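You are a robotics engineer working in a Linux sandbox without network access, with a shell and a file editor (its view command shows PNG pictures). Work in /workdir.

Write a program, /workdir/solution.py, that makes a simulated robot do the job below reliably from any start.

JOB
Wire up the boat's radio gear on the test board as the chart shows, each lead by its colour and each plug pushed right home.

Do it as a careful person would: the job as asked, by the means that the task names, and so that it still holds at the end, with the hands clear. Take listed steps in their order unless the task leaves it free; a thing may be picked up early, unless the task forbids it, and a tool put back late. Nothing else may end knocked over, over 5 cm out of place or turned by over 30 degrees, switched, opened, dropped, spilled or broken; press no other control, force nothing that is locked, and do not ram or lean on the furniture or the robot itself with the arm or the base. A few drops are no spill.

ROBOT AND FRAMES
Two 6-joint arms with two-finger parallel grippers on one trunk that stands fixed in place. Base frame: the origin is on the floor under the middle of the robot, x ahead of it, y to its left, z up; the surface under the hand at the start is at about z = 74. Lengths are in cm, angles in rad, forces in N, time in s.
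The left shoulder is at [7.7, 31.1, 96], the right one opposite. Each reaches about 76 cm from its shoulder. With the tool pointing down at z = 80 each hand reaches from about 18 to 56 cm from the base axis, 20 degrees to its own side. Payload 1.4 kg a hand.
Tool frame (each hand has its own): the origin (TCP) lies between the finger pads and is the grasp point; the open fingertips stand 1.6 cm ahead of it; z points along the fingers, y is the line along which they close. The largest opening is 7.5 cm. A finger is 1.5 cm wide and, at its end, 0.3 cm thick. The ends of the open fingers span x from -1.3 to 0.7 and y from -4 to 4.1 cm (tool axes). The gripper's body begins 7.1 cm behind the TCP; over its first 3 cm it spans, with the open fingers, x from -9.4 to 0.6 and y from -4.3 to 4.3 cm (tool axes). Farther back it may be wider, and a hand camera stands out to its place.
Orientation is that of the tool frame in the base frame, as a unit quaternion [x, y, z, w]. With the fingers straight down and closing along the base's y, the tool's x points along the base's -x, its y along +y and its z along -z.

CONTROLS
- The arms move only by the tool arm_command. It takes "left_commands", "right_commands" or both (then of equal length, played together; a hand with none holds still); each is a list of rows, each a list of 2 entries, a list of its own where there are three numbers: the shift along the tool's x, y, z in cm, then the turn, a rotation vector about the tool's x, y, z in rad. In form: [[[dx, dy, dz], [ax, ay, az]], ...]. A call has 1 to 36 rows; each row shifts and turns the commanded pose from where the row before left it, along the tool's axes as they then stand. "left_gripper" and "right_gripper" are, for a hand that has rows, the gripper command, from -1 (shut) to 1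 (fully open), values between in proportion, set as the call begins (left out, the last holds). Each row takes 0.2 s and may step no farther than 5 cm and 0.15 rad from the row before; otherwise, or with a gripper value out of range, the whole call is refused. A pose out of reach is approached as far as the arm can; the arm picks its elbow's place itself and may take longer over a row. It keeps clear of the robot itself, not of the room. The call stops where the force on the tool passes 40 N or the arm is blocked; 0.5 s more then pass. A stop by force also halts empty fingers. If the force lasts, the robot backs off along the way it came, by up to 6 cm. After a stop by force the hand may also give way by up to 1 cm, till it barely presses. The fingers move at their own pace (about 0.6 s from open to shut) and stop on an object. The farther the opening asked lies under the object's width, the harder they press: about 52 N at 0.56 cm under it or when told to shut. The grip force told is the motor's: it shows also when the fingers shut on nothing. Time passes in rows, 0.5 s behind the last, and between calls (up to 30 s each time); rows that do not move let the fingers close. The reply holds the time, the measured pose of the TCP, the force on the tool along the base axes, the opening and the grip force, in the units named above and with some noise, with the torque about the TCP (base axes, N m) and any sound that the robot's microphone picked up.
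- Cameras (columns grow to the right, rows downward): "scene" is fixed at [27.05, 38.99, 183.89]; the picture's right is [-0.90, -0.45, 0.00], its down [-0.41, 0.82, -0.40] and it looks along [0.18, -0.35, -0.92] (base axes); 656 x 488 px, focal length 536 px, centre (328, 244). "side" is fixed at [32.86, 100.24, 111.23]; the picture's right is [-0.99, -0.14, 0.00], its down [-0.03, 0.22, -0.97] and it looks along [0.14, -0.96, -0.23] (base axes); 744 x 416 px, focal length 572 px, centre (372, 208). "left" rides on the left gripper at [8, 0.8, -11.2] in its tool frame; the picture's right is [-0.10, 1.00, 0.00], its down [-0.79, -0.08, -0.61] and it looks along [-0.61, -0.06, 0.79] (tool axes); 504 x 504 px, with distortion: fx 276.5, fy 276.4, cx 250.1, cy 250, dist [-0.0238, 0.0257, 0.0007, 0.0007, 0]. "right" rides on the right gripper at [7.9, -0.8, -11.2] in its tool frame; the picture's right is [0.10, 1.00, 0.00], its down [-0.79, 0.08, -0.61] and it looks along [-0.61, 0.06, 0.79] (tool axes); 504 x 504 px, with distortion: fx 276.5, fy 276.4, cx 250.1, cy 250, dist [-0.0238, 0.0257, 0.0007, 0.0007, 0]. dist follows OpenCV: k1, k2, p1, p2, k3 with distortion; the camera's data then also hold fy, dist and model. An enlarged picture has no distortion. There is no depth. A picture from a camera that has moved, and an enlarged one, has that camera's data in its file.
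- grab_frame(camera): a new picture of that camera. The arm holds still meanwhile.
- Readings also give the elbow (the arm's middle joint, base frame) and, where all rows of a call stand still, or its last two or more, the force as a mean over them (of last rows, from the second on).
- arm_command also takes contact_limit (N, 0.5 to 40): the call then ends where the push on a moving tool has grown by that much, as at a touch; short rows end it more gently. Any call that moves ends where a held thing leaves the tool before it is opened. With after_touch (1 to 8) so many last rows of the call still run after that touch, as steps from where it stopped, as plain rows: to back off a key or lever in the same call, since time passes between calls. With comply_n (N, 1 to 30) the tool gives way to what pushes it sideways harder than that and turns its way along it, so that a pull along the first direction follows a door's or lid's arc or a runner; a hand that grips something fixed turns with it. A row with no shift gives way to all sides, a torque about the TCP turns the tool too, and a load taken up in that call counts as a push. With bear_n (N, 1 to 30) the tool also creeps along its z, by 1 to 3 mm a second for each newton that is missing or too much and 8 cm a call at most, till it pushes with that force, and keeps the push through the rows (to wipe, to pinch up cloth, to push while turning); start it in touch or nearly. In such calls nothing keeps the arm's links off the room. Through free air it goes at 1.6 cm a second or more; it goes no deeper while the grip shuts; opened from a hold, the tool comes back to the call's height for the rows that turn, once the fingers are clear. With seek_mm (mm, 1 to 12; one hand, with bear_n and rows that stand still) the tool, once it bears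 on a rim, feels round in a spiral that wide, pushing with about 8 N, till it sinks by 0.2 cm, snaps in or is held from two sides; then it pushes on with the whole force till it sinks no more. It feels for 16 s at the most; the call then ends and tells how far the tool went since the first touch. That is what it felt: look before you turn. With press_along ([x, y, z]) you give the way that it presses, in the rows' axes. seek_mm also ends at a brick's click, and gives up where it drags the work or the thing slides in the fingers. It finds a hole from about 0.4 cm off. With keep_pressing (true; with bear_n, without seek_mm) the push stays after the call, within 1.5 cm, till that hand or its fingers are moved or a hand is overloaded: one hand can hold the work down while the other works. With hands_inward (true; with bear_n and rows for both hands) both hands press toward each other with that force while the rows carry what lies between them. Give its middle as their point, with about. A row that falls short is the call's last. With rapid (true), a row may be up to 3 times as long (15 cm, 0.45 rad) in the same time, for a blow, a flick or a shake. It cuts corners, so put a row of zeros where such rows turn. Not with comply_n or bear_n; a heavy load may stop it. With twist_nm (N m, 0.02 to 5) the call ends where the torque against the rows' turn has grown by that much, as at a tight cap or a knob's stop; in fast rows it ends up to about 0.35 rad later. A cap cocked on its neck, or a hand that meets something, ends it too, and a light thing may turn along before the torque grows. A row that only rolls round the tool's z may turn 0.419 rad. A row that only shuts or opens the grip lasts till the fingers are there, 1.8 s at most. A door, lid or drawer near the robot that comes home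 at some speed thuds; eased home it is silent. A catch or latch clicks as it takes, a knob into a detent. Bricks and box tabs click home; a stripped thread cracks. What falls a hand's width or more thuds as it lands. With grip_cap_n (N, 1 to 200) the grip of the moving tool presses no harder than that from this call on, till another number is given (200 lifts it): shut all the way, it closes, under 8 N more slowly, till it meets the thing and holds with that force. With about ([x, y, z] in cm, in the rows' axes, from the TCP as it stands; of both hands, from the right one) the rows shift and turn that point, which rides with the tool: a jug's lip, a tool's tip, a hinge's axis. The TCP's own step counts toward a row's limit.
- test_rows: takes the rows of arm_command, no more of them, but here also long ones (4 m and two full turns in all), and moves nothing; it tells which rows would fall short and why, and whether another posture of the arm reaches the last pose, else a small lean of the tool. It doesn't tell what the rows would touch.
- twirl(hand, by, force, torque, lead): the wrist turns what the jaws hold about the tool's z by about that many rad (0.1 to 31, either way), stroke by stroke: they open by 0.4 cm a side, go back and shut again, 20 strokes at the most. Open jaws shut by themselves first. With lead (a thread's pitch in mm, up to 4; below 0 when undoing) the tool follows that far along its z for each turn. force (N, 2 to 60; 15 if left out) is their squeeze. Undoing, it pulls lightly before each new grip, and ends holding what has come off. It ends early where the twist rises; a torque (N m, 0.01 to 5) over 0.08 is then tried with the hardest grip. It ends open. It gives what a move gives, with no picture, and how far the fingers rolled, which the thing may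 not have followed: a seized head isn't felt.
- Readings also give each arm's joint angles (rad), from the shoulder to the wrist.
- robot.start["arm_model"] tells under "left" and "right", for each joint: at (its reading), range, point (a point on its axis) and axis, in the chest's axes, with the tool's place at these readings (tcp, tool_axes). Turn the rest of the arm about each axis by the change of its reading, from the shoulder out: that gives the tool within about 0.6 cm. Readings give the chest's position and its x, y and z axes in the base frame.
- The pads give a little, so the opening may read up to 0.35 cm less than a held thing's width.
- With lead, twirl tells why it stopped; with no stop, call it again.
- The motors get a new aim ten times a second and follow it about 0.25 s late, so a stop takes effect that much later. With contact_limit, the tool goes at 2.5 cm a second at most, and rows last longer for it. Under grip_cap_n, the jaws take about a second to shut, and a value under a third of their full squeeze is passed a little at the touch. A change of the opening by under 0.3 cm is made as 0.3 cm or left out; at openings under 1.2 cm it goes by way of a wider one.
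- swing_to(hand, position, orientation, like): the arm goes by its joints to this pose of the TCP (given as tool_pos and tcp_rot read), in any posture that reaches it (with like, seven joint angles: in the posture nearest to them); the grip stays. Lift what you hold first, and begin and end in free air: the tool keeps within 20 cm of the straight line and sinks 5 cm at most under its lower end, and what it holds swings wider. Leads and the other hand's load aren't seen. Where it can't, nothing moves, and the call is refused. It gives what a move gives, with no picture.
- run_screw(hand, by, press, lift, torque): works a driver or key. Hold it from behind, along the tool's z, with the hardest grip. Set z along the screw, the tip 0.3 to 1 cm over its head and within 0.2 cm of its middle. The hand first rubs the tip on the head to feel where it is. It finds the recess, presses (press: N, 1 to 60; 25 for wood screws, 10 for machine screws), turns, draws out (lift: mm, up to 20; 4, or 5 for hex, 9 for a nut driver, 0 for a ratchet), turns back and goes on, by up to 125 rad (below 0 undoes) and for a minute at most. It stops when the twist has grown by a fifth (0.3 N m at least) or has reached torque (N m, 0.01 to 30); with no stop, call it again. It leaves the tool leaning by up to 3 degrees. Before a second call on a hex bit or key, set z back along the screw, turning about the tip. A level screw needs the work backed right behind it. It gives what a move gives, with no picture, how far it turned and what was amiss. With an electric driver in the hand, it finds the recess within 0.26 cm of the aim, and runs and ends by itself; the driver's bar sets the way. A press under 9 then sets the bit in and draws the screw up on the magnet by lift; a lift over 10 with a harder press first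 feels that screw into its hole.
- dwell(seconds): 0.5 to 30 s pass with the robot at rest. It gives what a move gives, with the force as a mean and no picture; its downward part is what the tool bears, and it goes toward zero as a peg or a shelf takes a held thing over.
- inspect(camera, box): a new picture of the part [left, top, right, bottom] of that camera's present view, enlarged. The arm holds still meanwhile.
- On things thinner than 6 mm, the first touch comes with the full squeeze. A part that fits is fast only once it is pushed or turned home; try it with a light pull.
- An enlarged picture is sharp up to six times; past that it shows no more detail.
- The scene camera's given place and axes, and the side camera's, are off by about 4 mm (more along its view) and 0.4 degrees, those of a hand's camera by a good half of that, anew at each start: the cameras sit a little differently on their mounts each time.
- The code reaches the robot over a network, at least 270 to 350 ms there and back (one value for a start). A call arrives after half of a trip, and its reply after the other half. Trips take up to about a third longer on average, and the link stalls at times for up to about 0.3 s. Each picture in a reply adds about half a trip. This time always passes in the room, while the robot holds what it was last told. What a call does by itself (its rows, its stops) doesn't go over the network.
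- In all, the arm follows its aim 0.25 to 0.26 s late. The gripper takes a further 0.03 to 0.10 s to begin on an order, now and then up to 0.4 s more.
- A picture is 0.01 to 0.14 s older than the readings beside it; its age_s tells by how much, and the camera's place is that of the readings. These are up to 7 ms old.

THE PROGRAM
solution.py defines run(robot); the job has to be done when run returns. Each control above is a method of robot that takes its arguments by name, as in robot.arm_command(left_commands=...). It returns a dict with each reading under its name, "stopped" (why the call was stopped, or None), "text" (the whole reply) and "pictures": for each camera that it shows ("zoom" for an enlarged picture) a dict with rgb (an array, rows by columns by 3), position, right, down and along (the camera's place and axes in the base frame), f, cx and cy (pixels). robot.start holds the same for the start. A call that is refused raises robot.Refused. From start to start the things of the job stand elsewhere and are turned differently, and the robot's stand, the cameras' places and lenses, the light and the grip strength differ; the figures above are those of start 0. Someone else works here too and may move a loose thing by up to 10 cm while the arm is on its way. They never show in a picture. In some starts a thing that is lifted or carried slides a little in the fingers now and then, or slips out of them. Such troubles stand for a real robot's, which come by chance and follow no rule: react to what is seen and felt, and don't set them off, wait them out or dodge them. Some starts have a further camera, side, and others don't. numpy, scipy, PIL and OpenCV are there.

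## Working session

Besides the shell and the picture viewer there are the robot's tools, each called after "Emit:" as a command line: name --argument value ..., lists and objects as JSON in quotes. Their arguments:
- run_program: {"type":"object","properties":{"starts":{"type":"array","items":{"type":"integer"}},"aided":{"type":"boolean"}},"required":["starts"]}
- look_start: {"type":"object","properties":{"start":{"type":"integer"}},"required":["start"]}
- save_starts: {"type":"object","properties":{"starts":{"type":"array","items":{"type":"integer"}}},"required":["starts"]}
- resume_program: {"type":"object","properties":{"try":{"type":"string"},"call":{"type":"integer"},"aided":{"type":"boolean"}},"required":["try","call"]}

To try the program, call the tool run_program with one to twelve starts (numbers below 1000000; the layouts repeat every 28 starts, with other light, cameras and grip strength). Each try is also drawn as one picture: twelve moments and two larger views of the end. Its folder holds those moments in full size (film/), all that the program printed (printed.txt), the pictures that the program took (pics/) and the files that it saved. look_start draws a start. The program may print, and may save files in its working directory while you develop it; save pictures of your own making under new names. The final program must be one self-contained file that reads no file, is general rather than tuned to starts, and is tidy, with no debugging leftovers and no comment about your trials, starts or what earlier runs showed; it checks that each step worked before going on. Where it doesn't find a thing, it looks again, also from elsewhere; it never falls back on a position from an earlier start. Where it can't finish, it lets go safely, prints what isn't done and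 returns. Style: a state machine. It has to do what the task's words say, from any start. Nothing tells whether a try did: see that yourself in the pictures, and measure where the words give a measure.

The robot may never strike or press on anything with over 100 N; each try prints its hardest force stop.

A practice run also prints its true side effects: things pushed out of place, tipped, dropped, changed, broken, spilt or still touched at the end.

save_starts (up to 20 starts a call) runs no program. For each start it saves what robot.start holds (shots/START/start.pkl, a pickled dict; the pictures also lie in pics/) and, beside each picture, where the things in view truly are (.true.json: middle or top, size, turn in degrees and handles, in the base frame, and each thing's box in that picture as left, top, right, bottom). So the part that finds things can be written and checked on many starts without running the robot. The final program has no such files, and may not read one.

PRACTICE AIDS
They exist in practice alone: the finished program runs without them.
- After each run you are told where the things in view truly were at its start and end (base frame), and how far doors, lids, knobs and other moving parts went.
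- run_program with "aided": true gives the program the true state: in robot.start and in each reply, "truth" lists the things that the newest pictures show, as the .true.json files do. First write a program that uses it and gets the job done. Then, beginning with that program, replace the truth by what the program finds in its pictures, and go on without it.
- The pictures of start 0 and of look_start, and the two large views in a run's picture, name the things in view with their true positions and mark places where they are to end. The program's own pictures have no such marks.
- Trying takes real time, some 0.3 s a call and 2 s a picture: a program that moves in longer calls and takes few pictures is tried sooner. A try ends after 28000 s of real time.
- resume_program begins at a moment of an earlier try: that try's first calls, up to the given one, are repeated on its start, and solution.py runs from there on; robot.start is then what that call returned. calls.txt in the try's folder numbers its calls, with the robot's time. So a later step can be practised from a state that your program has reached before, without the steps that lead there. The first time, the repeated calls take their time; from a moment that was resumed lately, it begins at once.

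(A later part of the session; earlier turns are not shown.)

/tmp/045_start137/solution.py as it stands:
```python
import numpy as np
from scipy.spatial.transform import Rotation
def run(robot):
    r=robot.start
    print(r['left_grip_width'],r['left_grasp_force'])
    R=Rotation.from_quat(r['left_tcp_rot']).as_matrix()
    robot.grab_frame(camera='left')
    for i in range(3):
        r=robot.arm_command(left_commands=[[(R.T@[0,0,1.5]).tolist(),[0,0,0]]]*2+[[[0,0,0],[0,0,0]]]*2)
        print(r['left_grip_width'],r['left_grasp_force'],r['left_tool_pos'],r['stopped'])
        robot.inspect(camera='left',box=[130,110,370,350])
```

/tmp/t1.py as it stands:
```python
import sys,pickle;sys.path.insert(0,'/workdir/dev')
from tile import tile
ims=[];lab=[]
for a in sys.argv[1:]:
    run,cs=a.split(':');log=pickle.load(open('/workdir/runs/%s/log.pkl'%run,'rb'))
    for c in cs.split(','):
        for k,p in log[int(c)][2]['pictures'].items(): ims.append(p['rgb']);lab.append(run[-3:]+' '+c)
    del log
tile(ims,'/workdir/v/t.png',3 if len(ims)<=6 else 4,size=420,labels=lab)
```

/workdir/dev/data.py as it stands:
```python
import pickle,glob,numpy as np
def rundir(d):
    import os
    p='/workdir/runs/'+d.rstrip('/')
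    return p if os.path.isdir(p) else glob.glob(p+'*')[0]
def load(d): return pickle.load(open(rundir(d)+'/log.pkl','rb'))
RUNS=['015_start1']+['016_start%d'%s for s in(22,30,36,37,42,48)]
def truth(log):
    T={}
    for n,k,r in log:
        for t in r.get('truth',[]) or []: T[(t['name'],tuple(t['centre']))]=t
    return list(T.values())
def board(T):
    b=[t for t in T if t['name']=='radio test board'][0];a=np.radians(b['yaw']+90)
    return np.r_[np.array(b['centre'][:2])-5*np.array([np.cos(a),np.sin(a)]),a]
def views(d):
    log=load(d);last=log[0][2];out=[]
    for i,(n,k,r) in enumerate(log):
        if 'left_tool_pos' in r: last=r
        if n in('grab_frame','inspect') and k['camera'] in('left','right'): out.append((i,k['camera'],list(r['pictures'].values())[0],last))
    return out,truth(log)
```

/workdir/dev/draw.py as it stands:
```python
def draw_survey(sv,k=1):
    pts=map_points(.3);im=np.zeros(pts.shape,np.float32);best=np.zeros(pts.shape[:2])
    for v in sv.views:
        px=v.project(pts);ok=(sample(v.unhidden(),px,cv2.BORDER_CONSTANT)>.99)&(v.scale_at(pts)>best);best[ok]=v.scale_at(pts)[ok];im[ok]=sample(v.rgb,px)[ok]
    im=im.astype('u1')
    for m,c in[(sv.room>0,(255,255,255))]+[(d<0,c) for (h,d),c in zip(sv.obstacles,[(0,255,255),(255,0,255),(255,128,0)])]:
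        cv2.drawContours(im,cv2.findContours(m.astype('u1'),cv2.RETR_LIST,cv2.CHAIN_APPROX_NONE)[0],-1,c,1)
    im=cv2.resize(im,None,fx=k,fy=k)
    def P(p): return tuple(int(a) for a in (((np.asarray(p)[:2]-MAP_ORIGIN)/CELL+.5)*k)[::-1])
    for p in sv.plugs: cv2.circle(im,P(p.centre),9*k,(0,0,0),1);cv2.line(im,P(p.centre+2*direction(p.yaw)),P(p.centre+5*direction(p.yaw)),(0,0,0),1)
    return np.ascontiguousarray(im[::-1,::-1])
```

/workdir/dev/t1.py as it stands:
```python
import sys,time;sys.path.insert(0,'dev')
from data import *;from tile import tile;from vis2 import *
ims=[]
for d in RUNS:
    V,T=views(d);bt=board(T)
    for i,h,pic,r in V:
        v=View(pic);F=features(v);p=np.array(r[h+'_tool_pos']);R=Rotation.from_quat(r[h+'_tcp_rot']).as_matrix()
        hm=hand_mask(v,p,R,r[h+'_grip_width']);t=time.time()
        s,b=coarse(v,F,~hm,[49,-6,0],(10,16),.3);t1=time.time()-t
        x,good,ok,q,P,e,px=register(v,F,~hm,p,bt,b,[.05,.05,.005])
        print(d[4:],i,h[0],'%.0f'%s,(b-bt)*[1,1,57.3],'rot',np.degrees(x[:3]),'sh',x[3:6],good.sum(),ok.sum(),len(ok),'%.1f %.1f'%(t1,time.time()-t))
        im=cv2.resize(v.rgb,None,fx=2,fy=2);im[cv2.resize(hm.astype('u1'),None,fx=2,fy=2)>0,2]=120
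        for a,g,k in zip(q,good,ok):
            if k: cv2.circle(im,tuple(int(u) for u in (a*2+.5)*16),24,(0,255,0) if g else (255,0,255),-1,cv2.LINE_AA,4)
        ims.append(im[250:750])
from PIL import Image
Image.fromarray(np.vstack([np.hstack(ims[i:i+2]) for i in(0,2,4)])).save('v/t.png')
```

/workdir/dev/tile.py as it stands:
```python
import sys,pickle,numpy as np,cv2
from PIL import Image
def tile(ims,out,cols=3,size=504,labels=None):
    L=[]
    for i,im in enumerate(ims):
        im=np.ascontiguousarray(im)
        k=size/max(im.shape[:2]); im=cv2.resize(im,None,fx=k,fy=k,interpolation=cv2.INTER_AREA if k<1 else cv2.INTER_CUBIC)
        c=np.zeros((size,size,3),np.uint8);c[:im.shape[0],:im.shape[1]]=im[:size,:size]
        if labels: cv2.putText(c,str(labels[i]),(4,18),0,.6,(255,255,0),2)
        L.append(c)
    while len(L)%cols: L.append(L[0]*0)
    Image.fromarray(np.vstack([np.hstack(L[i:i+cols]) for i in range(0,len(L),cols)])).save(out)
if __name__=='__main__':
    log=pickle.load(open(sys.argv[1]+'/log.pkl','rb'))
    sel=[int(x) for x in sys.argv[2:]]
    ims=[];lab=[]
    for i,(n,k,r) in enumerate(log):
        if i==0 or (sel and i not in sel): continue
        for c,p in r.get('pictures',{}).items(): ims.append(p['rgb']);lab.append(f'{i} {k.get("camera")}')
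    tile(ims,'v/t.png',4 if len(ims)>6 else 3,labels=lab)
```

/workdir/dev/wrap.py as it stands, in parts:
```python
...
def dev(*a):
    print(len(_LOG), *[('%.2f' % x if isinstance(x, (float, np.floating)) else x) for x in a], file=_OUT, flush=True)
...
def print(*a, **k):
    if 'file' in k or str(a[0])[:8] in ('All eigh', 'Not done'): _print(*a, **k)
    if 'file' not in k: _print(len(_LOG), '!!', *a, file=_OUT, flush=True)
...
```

View /workdir/runs/047_start171/film.png

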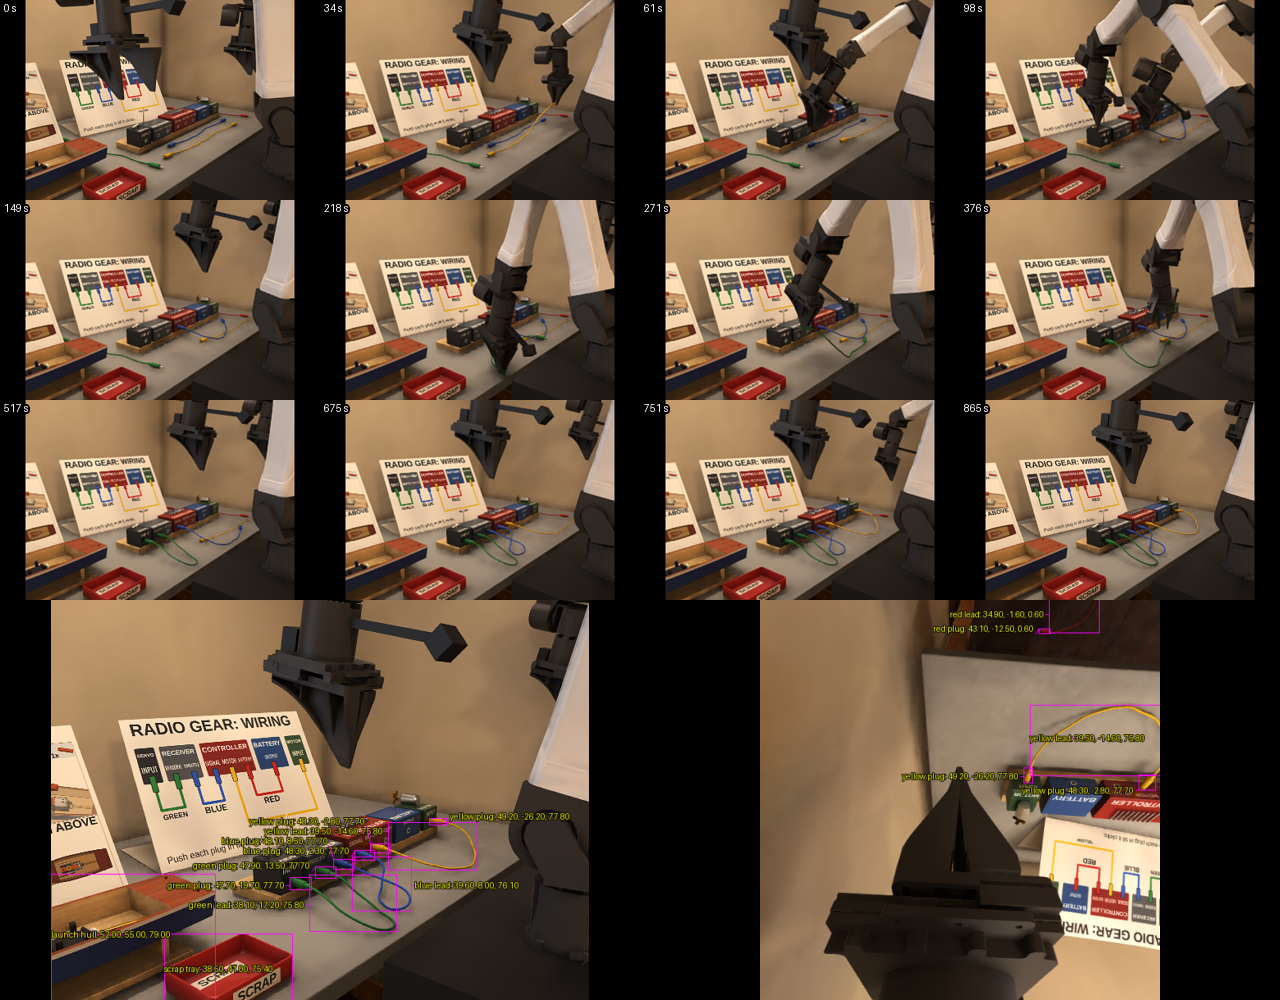

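```bash
cd /workdir; cat > dev/heights.py <<'E'
import sys,re,glob,numpy as np
rows=[]
for d in sorted(sum([glob.glob('/workdir/runs/'+p) for p in sys.argv[1:]],[])):
    T=None
    for l in open(d+'/dev.txt'):
        w=l.split()
        if len(w)<2: continue
        if w[1]=='tow' and T: path.append(np.array(l[l.index('[')+1:l.index(']')].split(),float))
        if w[1]=='board': skew=l[l.index('skews'):].strip()
        if w[1]=='plugs' and T:
            N=[tuple(map(float,m[1:])) for m in re.findall(r'(\w)\((-?[\d.]+),(-?[\d.]+),(-?\d+)\|',l) if m[0]==T[0]]
            c,sp,yaw,top,g=T;N.sort(key=lambda p:np.hypot(p[0]-sp[0],p[1]-sp[1]));P=np.array(path)
            rows.append((c,N[1][0] if len(N)>1 else -99,d[-3:],g,'top',top,'maxz',P[:,2].max(),'minx',P[:,0].min(),'spot',sp.round(),yaw,N[1:] ));T=None
        if w[1]=='TASK':
            m=re.search(r'spot \[(.*?)\]\), (-?\d+)\) \[\[.*\], \[(.*?)\]\]',l.replace("('spot', array(",'spot '))
            T=m and (w[2][0],np.array(m[1].split(','),float),float(m[2]),np.array(m[3].split(','),float),re.findall(r'\[(.*?)\]',l)[1].split()[0]);path=[]
        if w[1]=='!!': T=None
for r in sorted(rows,key=lambda r:r[:2]): print(*r)
E
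python dev/heights.py '04[2347]*' | cut -c1-150
```

```text
g -99 143 20. top [-21.  32.  30.] maxz 31.0 minx -22.0 spot [-16.  -1.] -132.0 []
g -17.0 171 20. top [-21.  32.  30.] maxz 31.0 minx -21.0 spot [-16.   1.] -132.0 [(-17.0, 27.2, 156.0)]
g -13.6 172 20. top [-23.  31.  30.] maxz 31.0 minx -24.0 spot [-12.  -4.] -168.0 [(-13.6, 26.0, 108.0)]
g -12.2 110 20. top [-21.  32.  30.] maxz 31.0 minx -21.0 spot [-14.   5.] -168.0 [(-12.2, 33.6, 114.0)]
g -11.6 159 35. top [-21.  30.  30.] maxz 31.0 minx -22.0 spot [-10.  -4.] -156.0 [(-11.6, 27.0, 120.0)]
g -10.8 144 20. top [-22.  31.  30.] maxz 31.0 minx -22.0 spot [-12.  -2.] -156.0 [(-10.8, 30.2, 120.0)]
g -10.6 138 20. top [-21.  32.  30.] maxz 31.0 minx -22.0 spot [-9. -2.] 144.0 [(-10.6, 24.4, 96.0)]
g -10.4 146 20. top [-21.  31.  30.] maxz 30.0 minx -21.0 spot [-17.   5.] -168.0 [(-10.4, 35.0, 108.0)]
g -10.0 100 20. top [-21.  30.  30.] maxz 41.0 minx -21.0 spot [-9. -5.] -108.0 [(-10.0, 25.0, 30.0)]
g -10.0 149 20. top [-21.  32.  30.] maxz 31.0 minx -22.0 spot [-20.  -2.] -144.0 [(-10.0, 29.6, 90.0)]
g -9.0 155 10. top [-24.  32.  30.] maxz 31.0 minx -24.0 spot [-9. -6.] -132.0 [(-9.0, 27.0, 108.0)]
g -8.8 145 20. top [-24.  30.  30.] maxz 31.0 minx -25.0 spot [-20.  -4.] -132.0 [(-8.8, 27.4, 78.0)]
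g -8.6 104 20. top [-21.  30.  30.] maxz 30.0 minx -21.0 spot [-17.   1.] -180.0 [(-8.6, 30.8, 90.0)]
g -8.4 105 10. top [-23.  31.  30.] maxz 31.0 minx -23.0 spot [-9. -6.] -132.0 [(-8.4, 28.0, 96.0)]
g -7.6 107 20. top [-21.  30.  30.] maxz 30.0 minx -22.0 spot [-14.   8.] 132.0 [(-7.6, 33.0, 108.0)]
g -7.4 130 10. top [-24.  31.  30.] maxz 31.0 minx -24.0 spot [-19.  -2.] -120.0 [(-7.4, 31.4, 72.0)]
g -7.4 135 20. top [-21.  30.  30.] maxz 30.0 minx -22.0 spot [-6. 12.] 144.0 [(-7.4, 32.6, 96.0)]
g -7.0 174 20. top [-21.  31.  30.] maxz 30.0 minx -21.0 spot [-16.   5.] -168.0 [(-7.0, 34.2, 102.0)]
g -6.8 161 10. top [-23.  31.  30.] maxz 31.0 minx -23.0 spot [-9. -6.] -132.0 [(-6.8, 27.8, 96.0)]
g -6.4 132 20. top [-21.  27.  30.] maxz 30.0 minx -22.0 spot [-9. -9.] -108.0 [(-6.4, 26.0, 78.0)]
g -6.2 103 35. top [-21.  30.  30.] maxz 31.0 minx -21.0 spot [-7. -1.] -144.0 [(-6.2, 30.6, 96.0)]
g -6.0 152 20. top [-24.  31.  30.] maxz 31.0 minx -24.0 spot [-9. -5.] -144.0 [(-6.0, 27.2, 108.0)]
g -5.8 151 10. top [-22.  31.  30.] maxz 31.0 minx -23.0 spot [-10.  -6.] -132.0 [(-5.8, 28.2, 90.0)]
g -5.4 108 20. top [-21.  32.  30.] maxz 31.0 minx -22.0 spot [-9. -4.] -144.0 [(-5.4, 29.2, 90.0)]
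g -5.4 129 20. top [-22.  30.  30.] maxz 31.0 minx -22.0 spot [-19.  -4.] -132.0 [(-5.4, 28.0, 72.0)]
g -5.4 154 20. top [-24.  28.  30.] maxz 31.0 minx -24.0 spot [-9. -1.] 168.0 [(-5.4, 26.4, 90.0)]
g -5.4 167 20. top [-24.  30.  30.] maxz 31.0 minx -24.0 spot [-19.  -4.] -120.0 [(-5.4, 29.0, 66.0)]
g -5.2 134 20. top [-24.  30.  30.] maxz 41.0 minx -25.0 spot [-9. -4.] -180.0 [(-5.2, 24.4, 18.0)]
g -4.8 150 10. top [-24.  30.  30.] maxz 31.0 minx -24.0 spot [-21.  -2.] -132.0 [(-4.8, 31.8, 66.0)]
g -4.6 164 20. top [-21.  30.  30.] maxz 31.0 minx -22.0 spot [-6.  6.] 132.0 [(-4.6, 27.2, 90.0)]
g -4.4 156 20. top [-22.  31.  30.] maxz 31.0 minx -22.0 spot [-9. -5.] -108.0 [(-4.4, 31.6, 84.0)]
g -4.2 141 20. top [-21.  31.  30.] maxz 31.0 minx -22.0 spot [-21.  -2.] -156.0 [(-4.2, 27.2, 66.0)]
g -3.8 142 35. top [-22.  28.  30.] maxz 30.0 minx -22.0 spot [-10.  -8.] -120.0 [(-3.8, 26.6, 84.0)]
g -3.6 147 20. top [-21.  32.  30.] maxz 31.0 minx -22.0 spot [-9. -5.] -156.0 [(-3.6, 27.2, 102.0)]
g -3.4 169 20. top [-21.  32.  30.] maxz 31.0 minx -22.0 spot [-19.  -2.] -156.0 [(-3.4, 28.4, 72.0)]
g -3.0 112 20. top [-21.  31.  30.] maxz 31.0 minx -22.0 spot [-19.  -5.] -144.0 [(-3.0, 27.2, 72.0)]
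g -2.2 137 20. top [-24.  30.  30.] maxz 32.0 minx -25.0 spot [-21.  -2.] -132.0 [(-2.2, 1.0, -96.0)]
g -2.2 153 20. top [-23.  31.  30.] maxz 31.0 minx -23.0 spot [-9. -5.] -108.0 [(-2.2, 29.4, 78.0)]
g -0.2 106 20. top [-24.  30.  30.] maxz 31.0 minx -24.0 spot [-19.   1.] -120.0 [(-0.2, 33.8, 48.0)]
g 1.6 148 20. top [-24.  30.  30.] maxz 31.0 minx -24.0 spot [-17.  -4.] -120.0 [(1.6, 30.8, 60.0)]
r -99 153 20. top [-22. -36.  28.] maxz 30.0 minx -23.0 spot [-20.  -6.] 120.0 []
r -99 154 20. top [-21. -32.  30.] maxz 31.0 minx -21.0 spot [-17.   2.] 132.0 []
r -99 171 20. top [-21. -35.  28.] maxz 30.0 minx -21.0 spot [-7. -6.] 96.0 []
r -22.0 104 20. top [-24. -34.  30.] maxz 31.0 minx -24.0 spot [-7. -6.] 84.0 [(-22.0, -37.8, -120.0)]
r -17.4 172 20. top [-24. -36.  28.] maxz 30.0 minx -25.0 spot [-19.  -4.] 96.0 [(-17.4, -38.6, -84.0)]
r -15.2 108 20. top [-21. -32.  30.] maxz 31.0 minx -21.0 spot [-9. -5.] 108.0 [(-15.2, -38.8, -96.0)]
r -14.2 144 20. top [-23. -36.  28.] maxz 29.0 minx -23.0 spot [-19.  -5.] 108.0 [(-14.2, -33.8, -144.0)]
r -12.4 129 20. top [-21. -33.  30.] maxz 31.0 minx -21.0 spot [-16.   2.] 120.0 [(-12.4, -32.2, -78.0)]
r -11.8 174 20. top [-24. -36.  28.] maxz 29.0 minx -25.0 spot [-17.  -4.] 84.0 [(-11.8, -25.4, 150.0)]
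r -9.6 130 20. top [-24. -36.  28.] maxz 30.0 minx -24.0 spot [-17.  -4.] 120.0 [(-9.6, -36.6, -78.0)]
r -9.4 138 10. top [-21. -33.  30.] maxz 31.0 minx -22.0 spot [-16.   1.] 132.0 [(-9.4, -30.0, -120.0)]
r -8.8 135 20. top [-21. -33.  30.] maxz 31.0 minx -21.0 spot [-14.   3.] 108.0 [(-8.8, -30.8, -72.0)]
r -8.6 141 20. top [-24. -33.  30.] maxz 31.0 minx -24.0 spot [-19.  -1.] 96.0 [(-8.6, -32.4, -54.0)]
r -8.2 147 10. top [-21. -32.  30.] maxz 31.0 minx -21.0 spot [-14.   3.] 132.0 [(-8.2, -30.2, -72.0)]
r -8.0 132 20. top [-24. -36.  28.] maxz 29.0 minx -24.0 spot [-6. -5.] 84.0 [(-8.0, -40.0, -78.0)]
r -7.6 155 20. top [-21. -33.  30.] maxz 31.0 minx -22.0 spot [-19.   2.] 132.0 [(-7.6, -30.2, -60.0)]
r -7.4 164 20. top [-21. -32.  30.] maxz 31.0 minx -21.0 spot [-13.   2.] 120.0 [(-7.4, -32.8, -66.0)]
r -7.4 167 10. top [-24. -33.  30.] maxz 31.0 minx -24.0 spot [-21.  -4.] 144.0 [(-7.4, -34.6, -66.0)]
r -7.2 143 20. top [-21. -34.  28.] maxz 30.0 minx -21.0 spot [-7. -6.] 144.0 [(-7.2, -38.4, -84.0)]
r -6.8 152 20. top [-21. -30.  30.] maxz 30.0 minx -21.0 spot [-16.   5.] 132.0 [(-6.8, -27.2, -120.0)]
r -6.6 134 20. top [-21. -30.  30.] maxz 31.0 minx -21.0 spot [-17.   2.] 132.0 [(-6.6, -31.8, -90.0)]
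r -6.0 112 20. top [-24. -32.  30.] maxz 31.0 minx -24.0 spot [-16.   1.] 108.0 [(-6.0, -33.8, -66.0)]
r -5.2 100 20. top [-21. -29.  30.] maxz 31.0 minx -22.0 spot [-16.   2.] 132.0 [(-5.2, -28.4, -108.0)]
r -5.2 145 20. top [-24. -37.  28.] maxz 30.0 minx -24.0 spot [-21.  -6.] 120.0 [(-5.2, -39.0, -66.0)]
r -5.0 146 20. top [-24. -36.  28.] maxz 29.0 minx -25.0 spot [-16.  -4.] 84.0 [(-5.0, -36.8, -54.0)]
r -5.0 151 20. top [-21. -32.  30.] maxz 31.0 minx -21.0 spot [-16.   1.] 132.0 [(-5.0, -32.4, -84.0)]
r -4.6 159 20. top [-21. -33.  30.] maxz 31.0 minx -22.0 spot [-13.  -1.] 108.0 [(-4.6, -35.2, -72.0)]
r -4.0 142 20. top [-23. -36.  28.] maxz 29.0 minx -24.0 spot [-17.  -4.] 96.0 [(-4.0, -37.4, -54.0)]
r -3.6 149 20. top [-24. -36.  28.] maxz 29.0 minx -24.0 spot [-17.  -4.] 108.0 [(-3.6, -37.4, -54.0)]
r -3.4 106 20. top [-21. -30.  30.] maxz 31.0 minx -21.0 spot [-12.   5.] 120.0 [(-3.4, -26.6, -36.0)]
r -3.4 110 10. top [-21. -32.  30.] maxz 31.0 minx -22.0 spot [-7. -5.] 96.0 [(-3.4, -38.8, -66.0)]
r -3.4 148 20. top [-21. -30.  30.] maxz 30.0 minx -21.0 spot [-16.   1.] 132.0 [(-3.4, -33.2, -54.0)]
r -3.0 105 20. top [-21. -30.  30.] maxz 31.0 minx -22.0 spot [-13.   5.] 132.0 [(-3.0, -28.4, -102.0)]
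r -2.4 156 20. top [-21. -28.  30.] maxz 31.0 minx -22.0 spot [-10. -13.] -96.0 [(-2.4, -24.2, -24.0)]
r -2.4 161 20. top [-21. -30.  30.] maxz 31.0 minx -22.0 spot [-16.   2.] 132.0 [(-2.4, -30.6, -90.0)]
r -0.2 137 20. top [-24. -34.  28.] maxz 30.0 minx -24.0 spot [-21.  -5.] 120.0 [(-0.2, -33.4, -42.0)]
r -0.2 150 10. top [-21. -33.  30.] maxz 31.0 minx -21.0 spot [-19.  -6.] 108.0 [(-0.2, -37.6, -54.0)]
r 2.4 107 20. top [-21. -32.  30.] maxz 31.0 minx -21.0 spot [-6. -8.] 84.0 [(2.4, -36.0, -30.0)]
r 6.8 103 20. top [-21. -32.  30.] maxz 31.0 minx -21.0 spot [-6. -6.] 96.0 [(6.8, -31.6, -12.0)]
```

```bash
cd /workdir; python /tmp/t1.py 047_start172:342,377,412,445,446 047_start156:478 2>&1 | tail -3; grep -n "grab" runs/047_start172/calls.txt | tail -4;  grep "grab" runs/047_start156/calls.txt | tail -16 | tr '\n' ' '
```

```text
413:413 856.8 s grab_frame
425:425 880.3 s grab_frame
445:445 925.5 s grab_frame
446:446 926.1 s grab_frame
476 1066.3 s grab_frame 477 1067.0 s grab_frame 481 1074.3 s grab_frame 482 1075.0 s grab_frame 486 1082.5 s grab_frame 487 1083.3 s grab_frame 491 1090.6 s grab_frame 492 1091.3 s grab_frame 496 1098.4 s grab_frame 497 1099.2 s grab_frame 501 1105.9 s grab_frame 502 1106.6 s grab_frame 506 1114.1 s grab_frame 507 1114.8 s grab_frame 511 1122.5 s grab_frame 512 1123.2 s grab_frame 
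```

View /workdir/runs/047_start172/film.png

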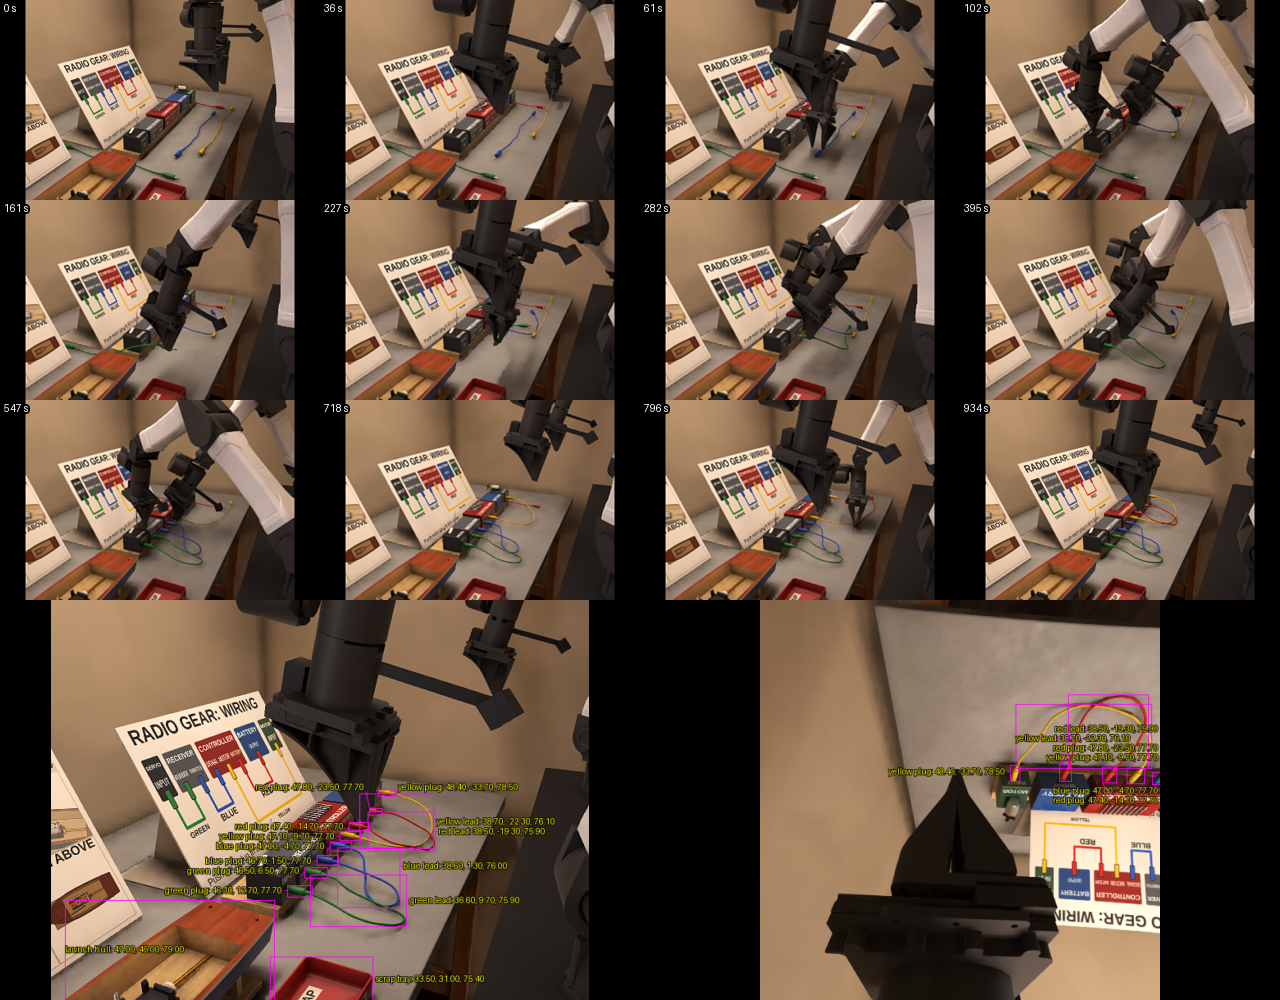

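```bash
cd /workdir; wc -l src/*.py; cat build.sh; ls; ls dev
```

```text
  186 src/a_geometry.py
  622 src/b_vision.py
  208 src/c_arms.py
  457 src/d_plan.py
  492 src/e_job.py
 1965 total
#!/bin/bash
# build.sh [final] | [RESUME_PKL]
cd /workdir
if [ "$1" = final ]; then cat src/*.py | grep -v '# dev$' > solution.py
else (cat src/*.py; echo "DEV_RESUME='$1'; DEV_FULL=${FULL:-False}; DEV_PEEK=${PEEK:-False}"; cat dev/draw.py dev/wrap.py $EXTRA) > solution.py; fi
python -m py_compile solution.py
__pycache__
build.sh
dev
pics
runs
shots
solution.py
src
start0
v
arm0.py
base.py
blk.py
col1.py
data.py
draw.py
draws.py
firsts.sh
fits.py
gate1.py
heights.py
hold0.py
hold1.py
ik.py
ins1.py
ins2.py
ins3.py
ins4.py
ins5.py
kin.py
landings.py
layouts.py
maps.py
mates.py
mkstate.py
mm.py
odd.py
plan1.py
plan2.py
plan3.py
poses.py
pushes.py
reds.py
replay.py
seq.py
slim.py
sum.sh
t1.py
t2.py
t3.py
t4.py
t5.py
tile.py
tows.py
vis0.py
vis1.py
vis2.py
wrap.py
x_body.py
x_capture.py
x_gr.py
x_push.py
```

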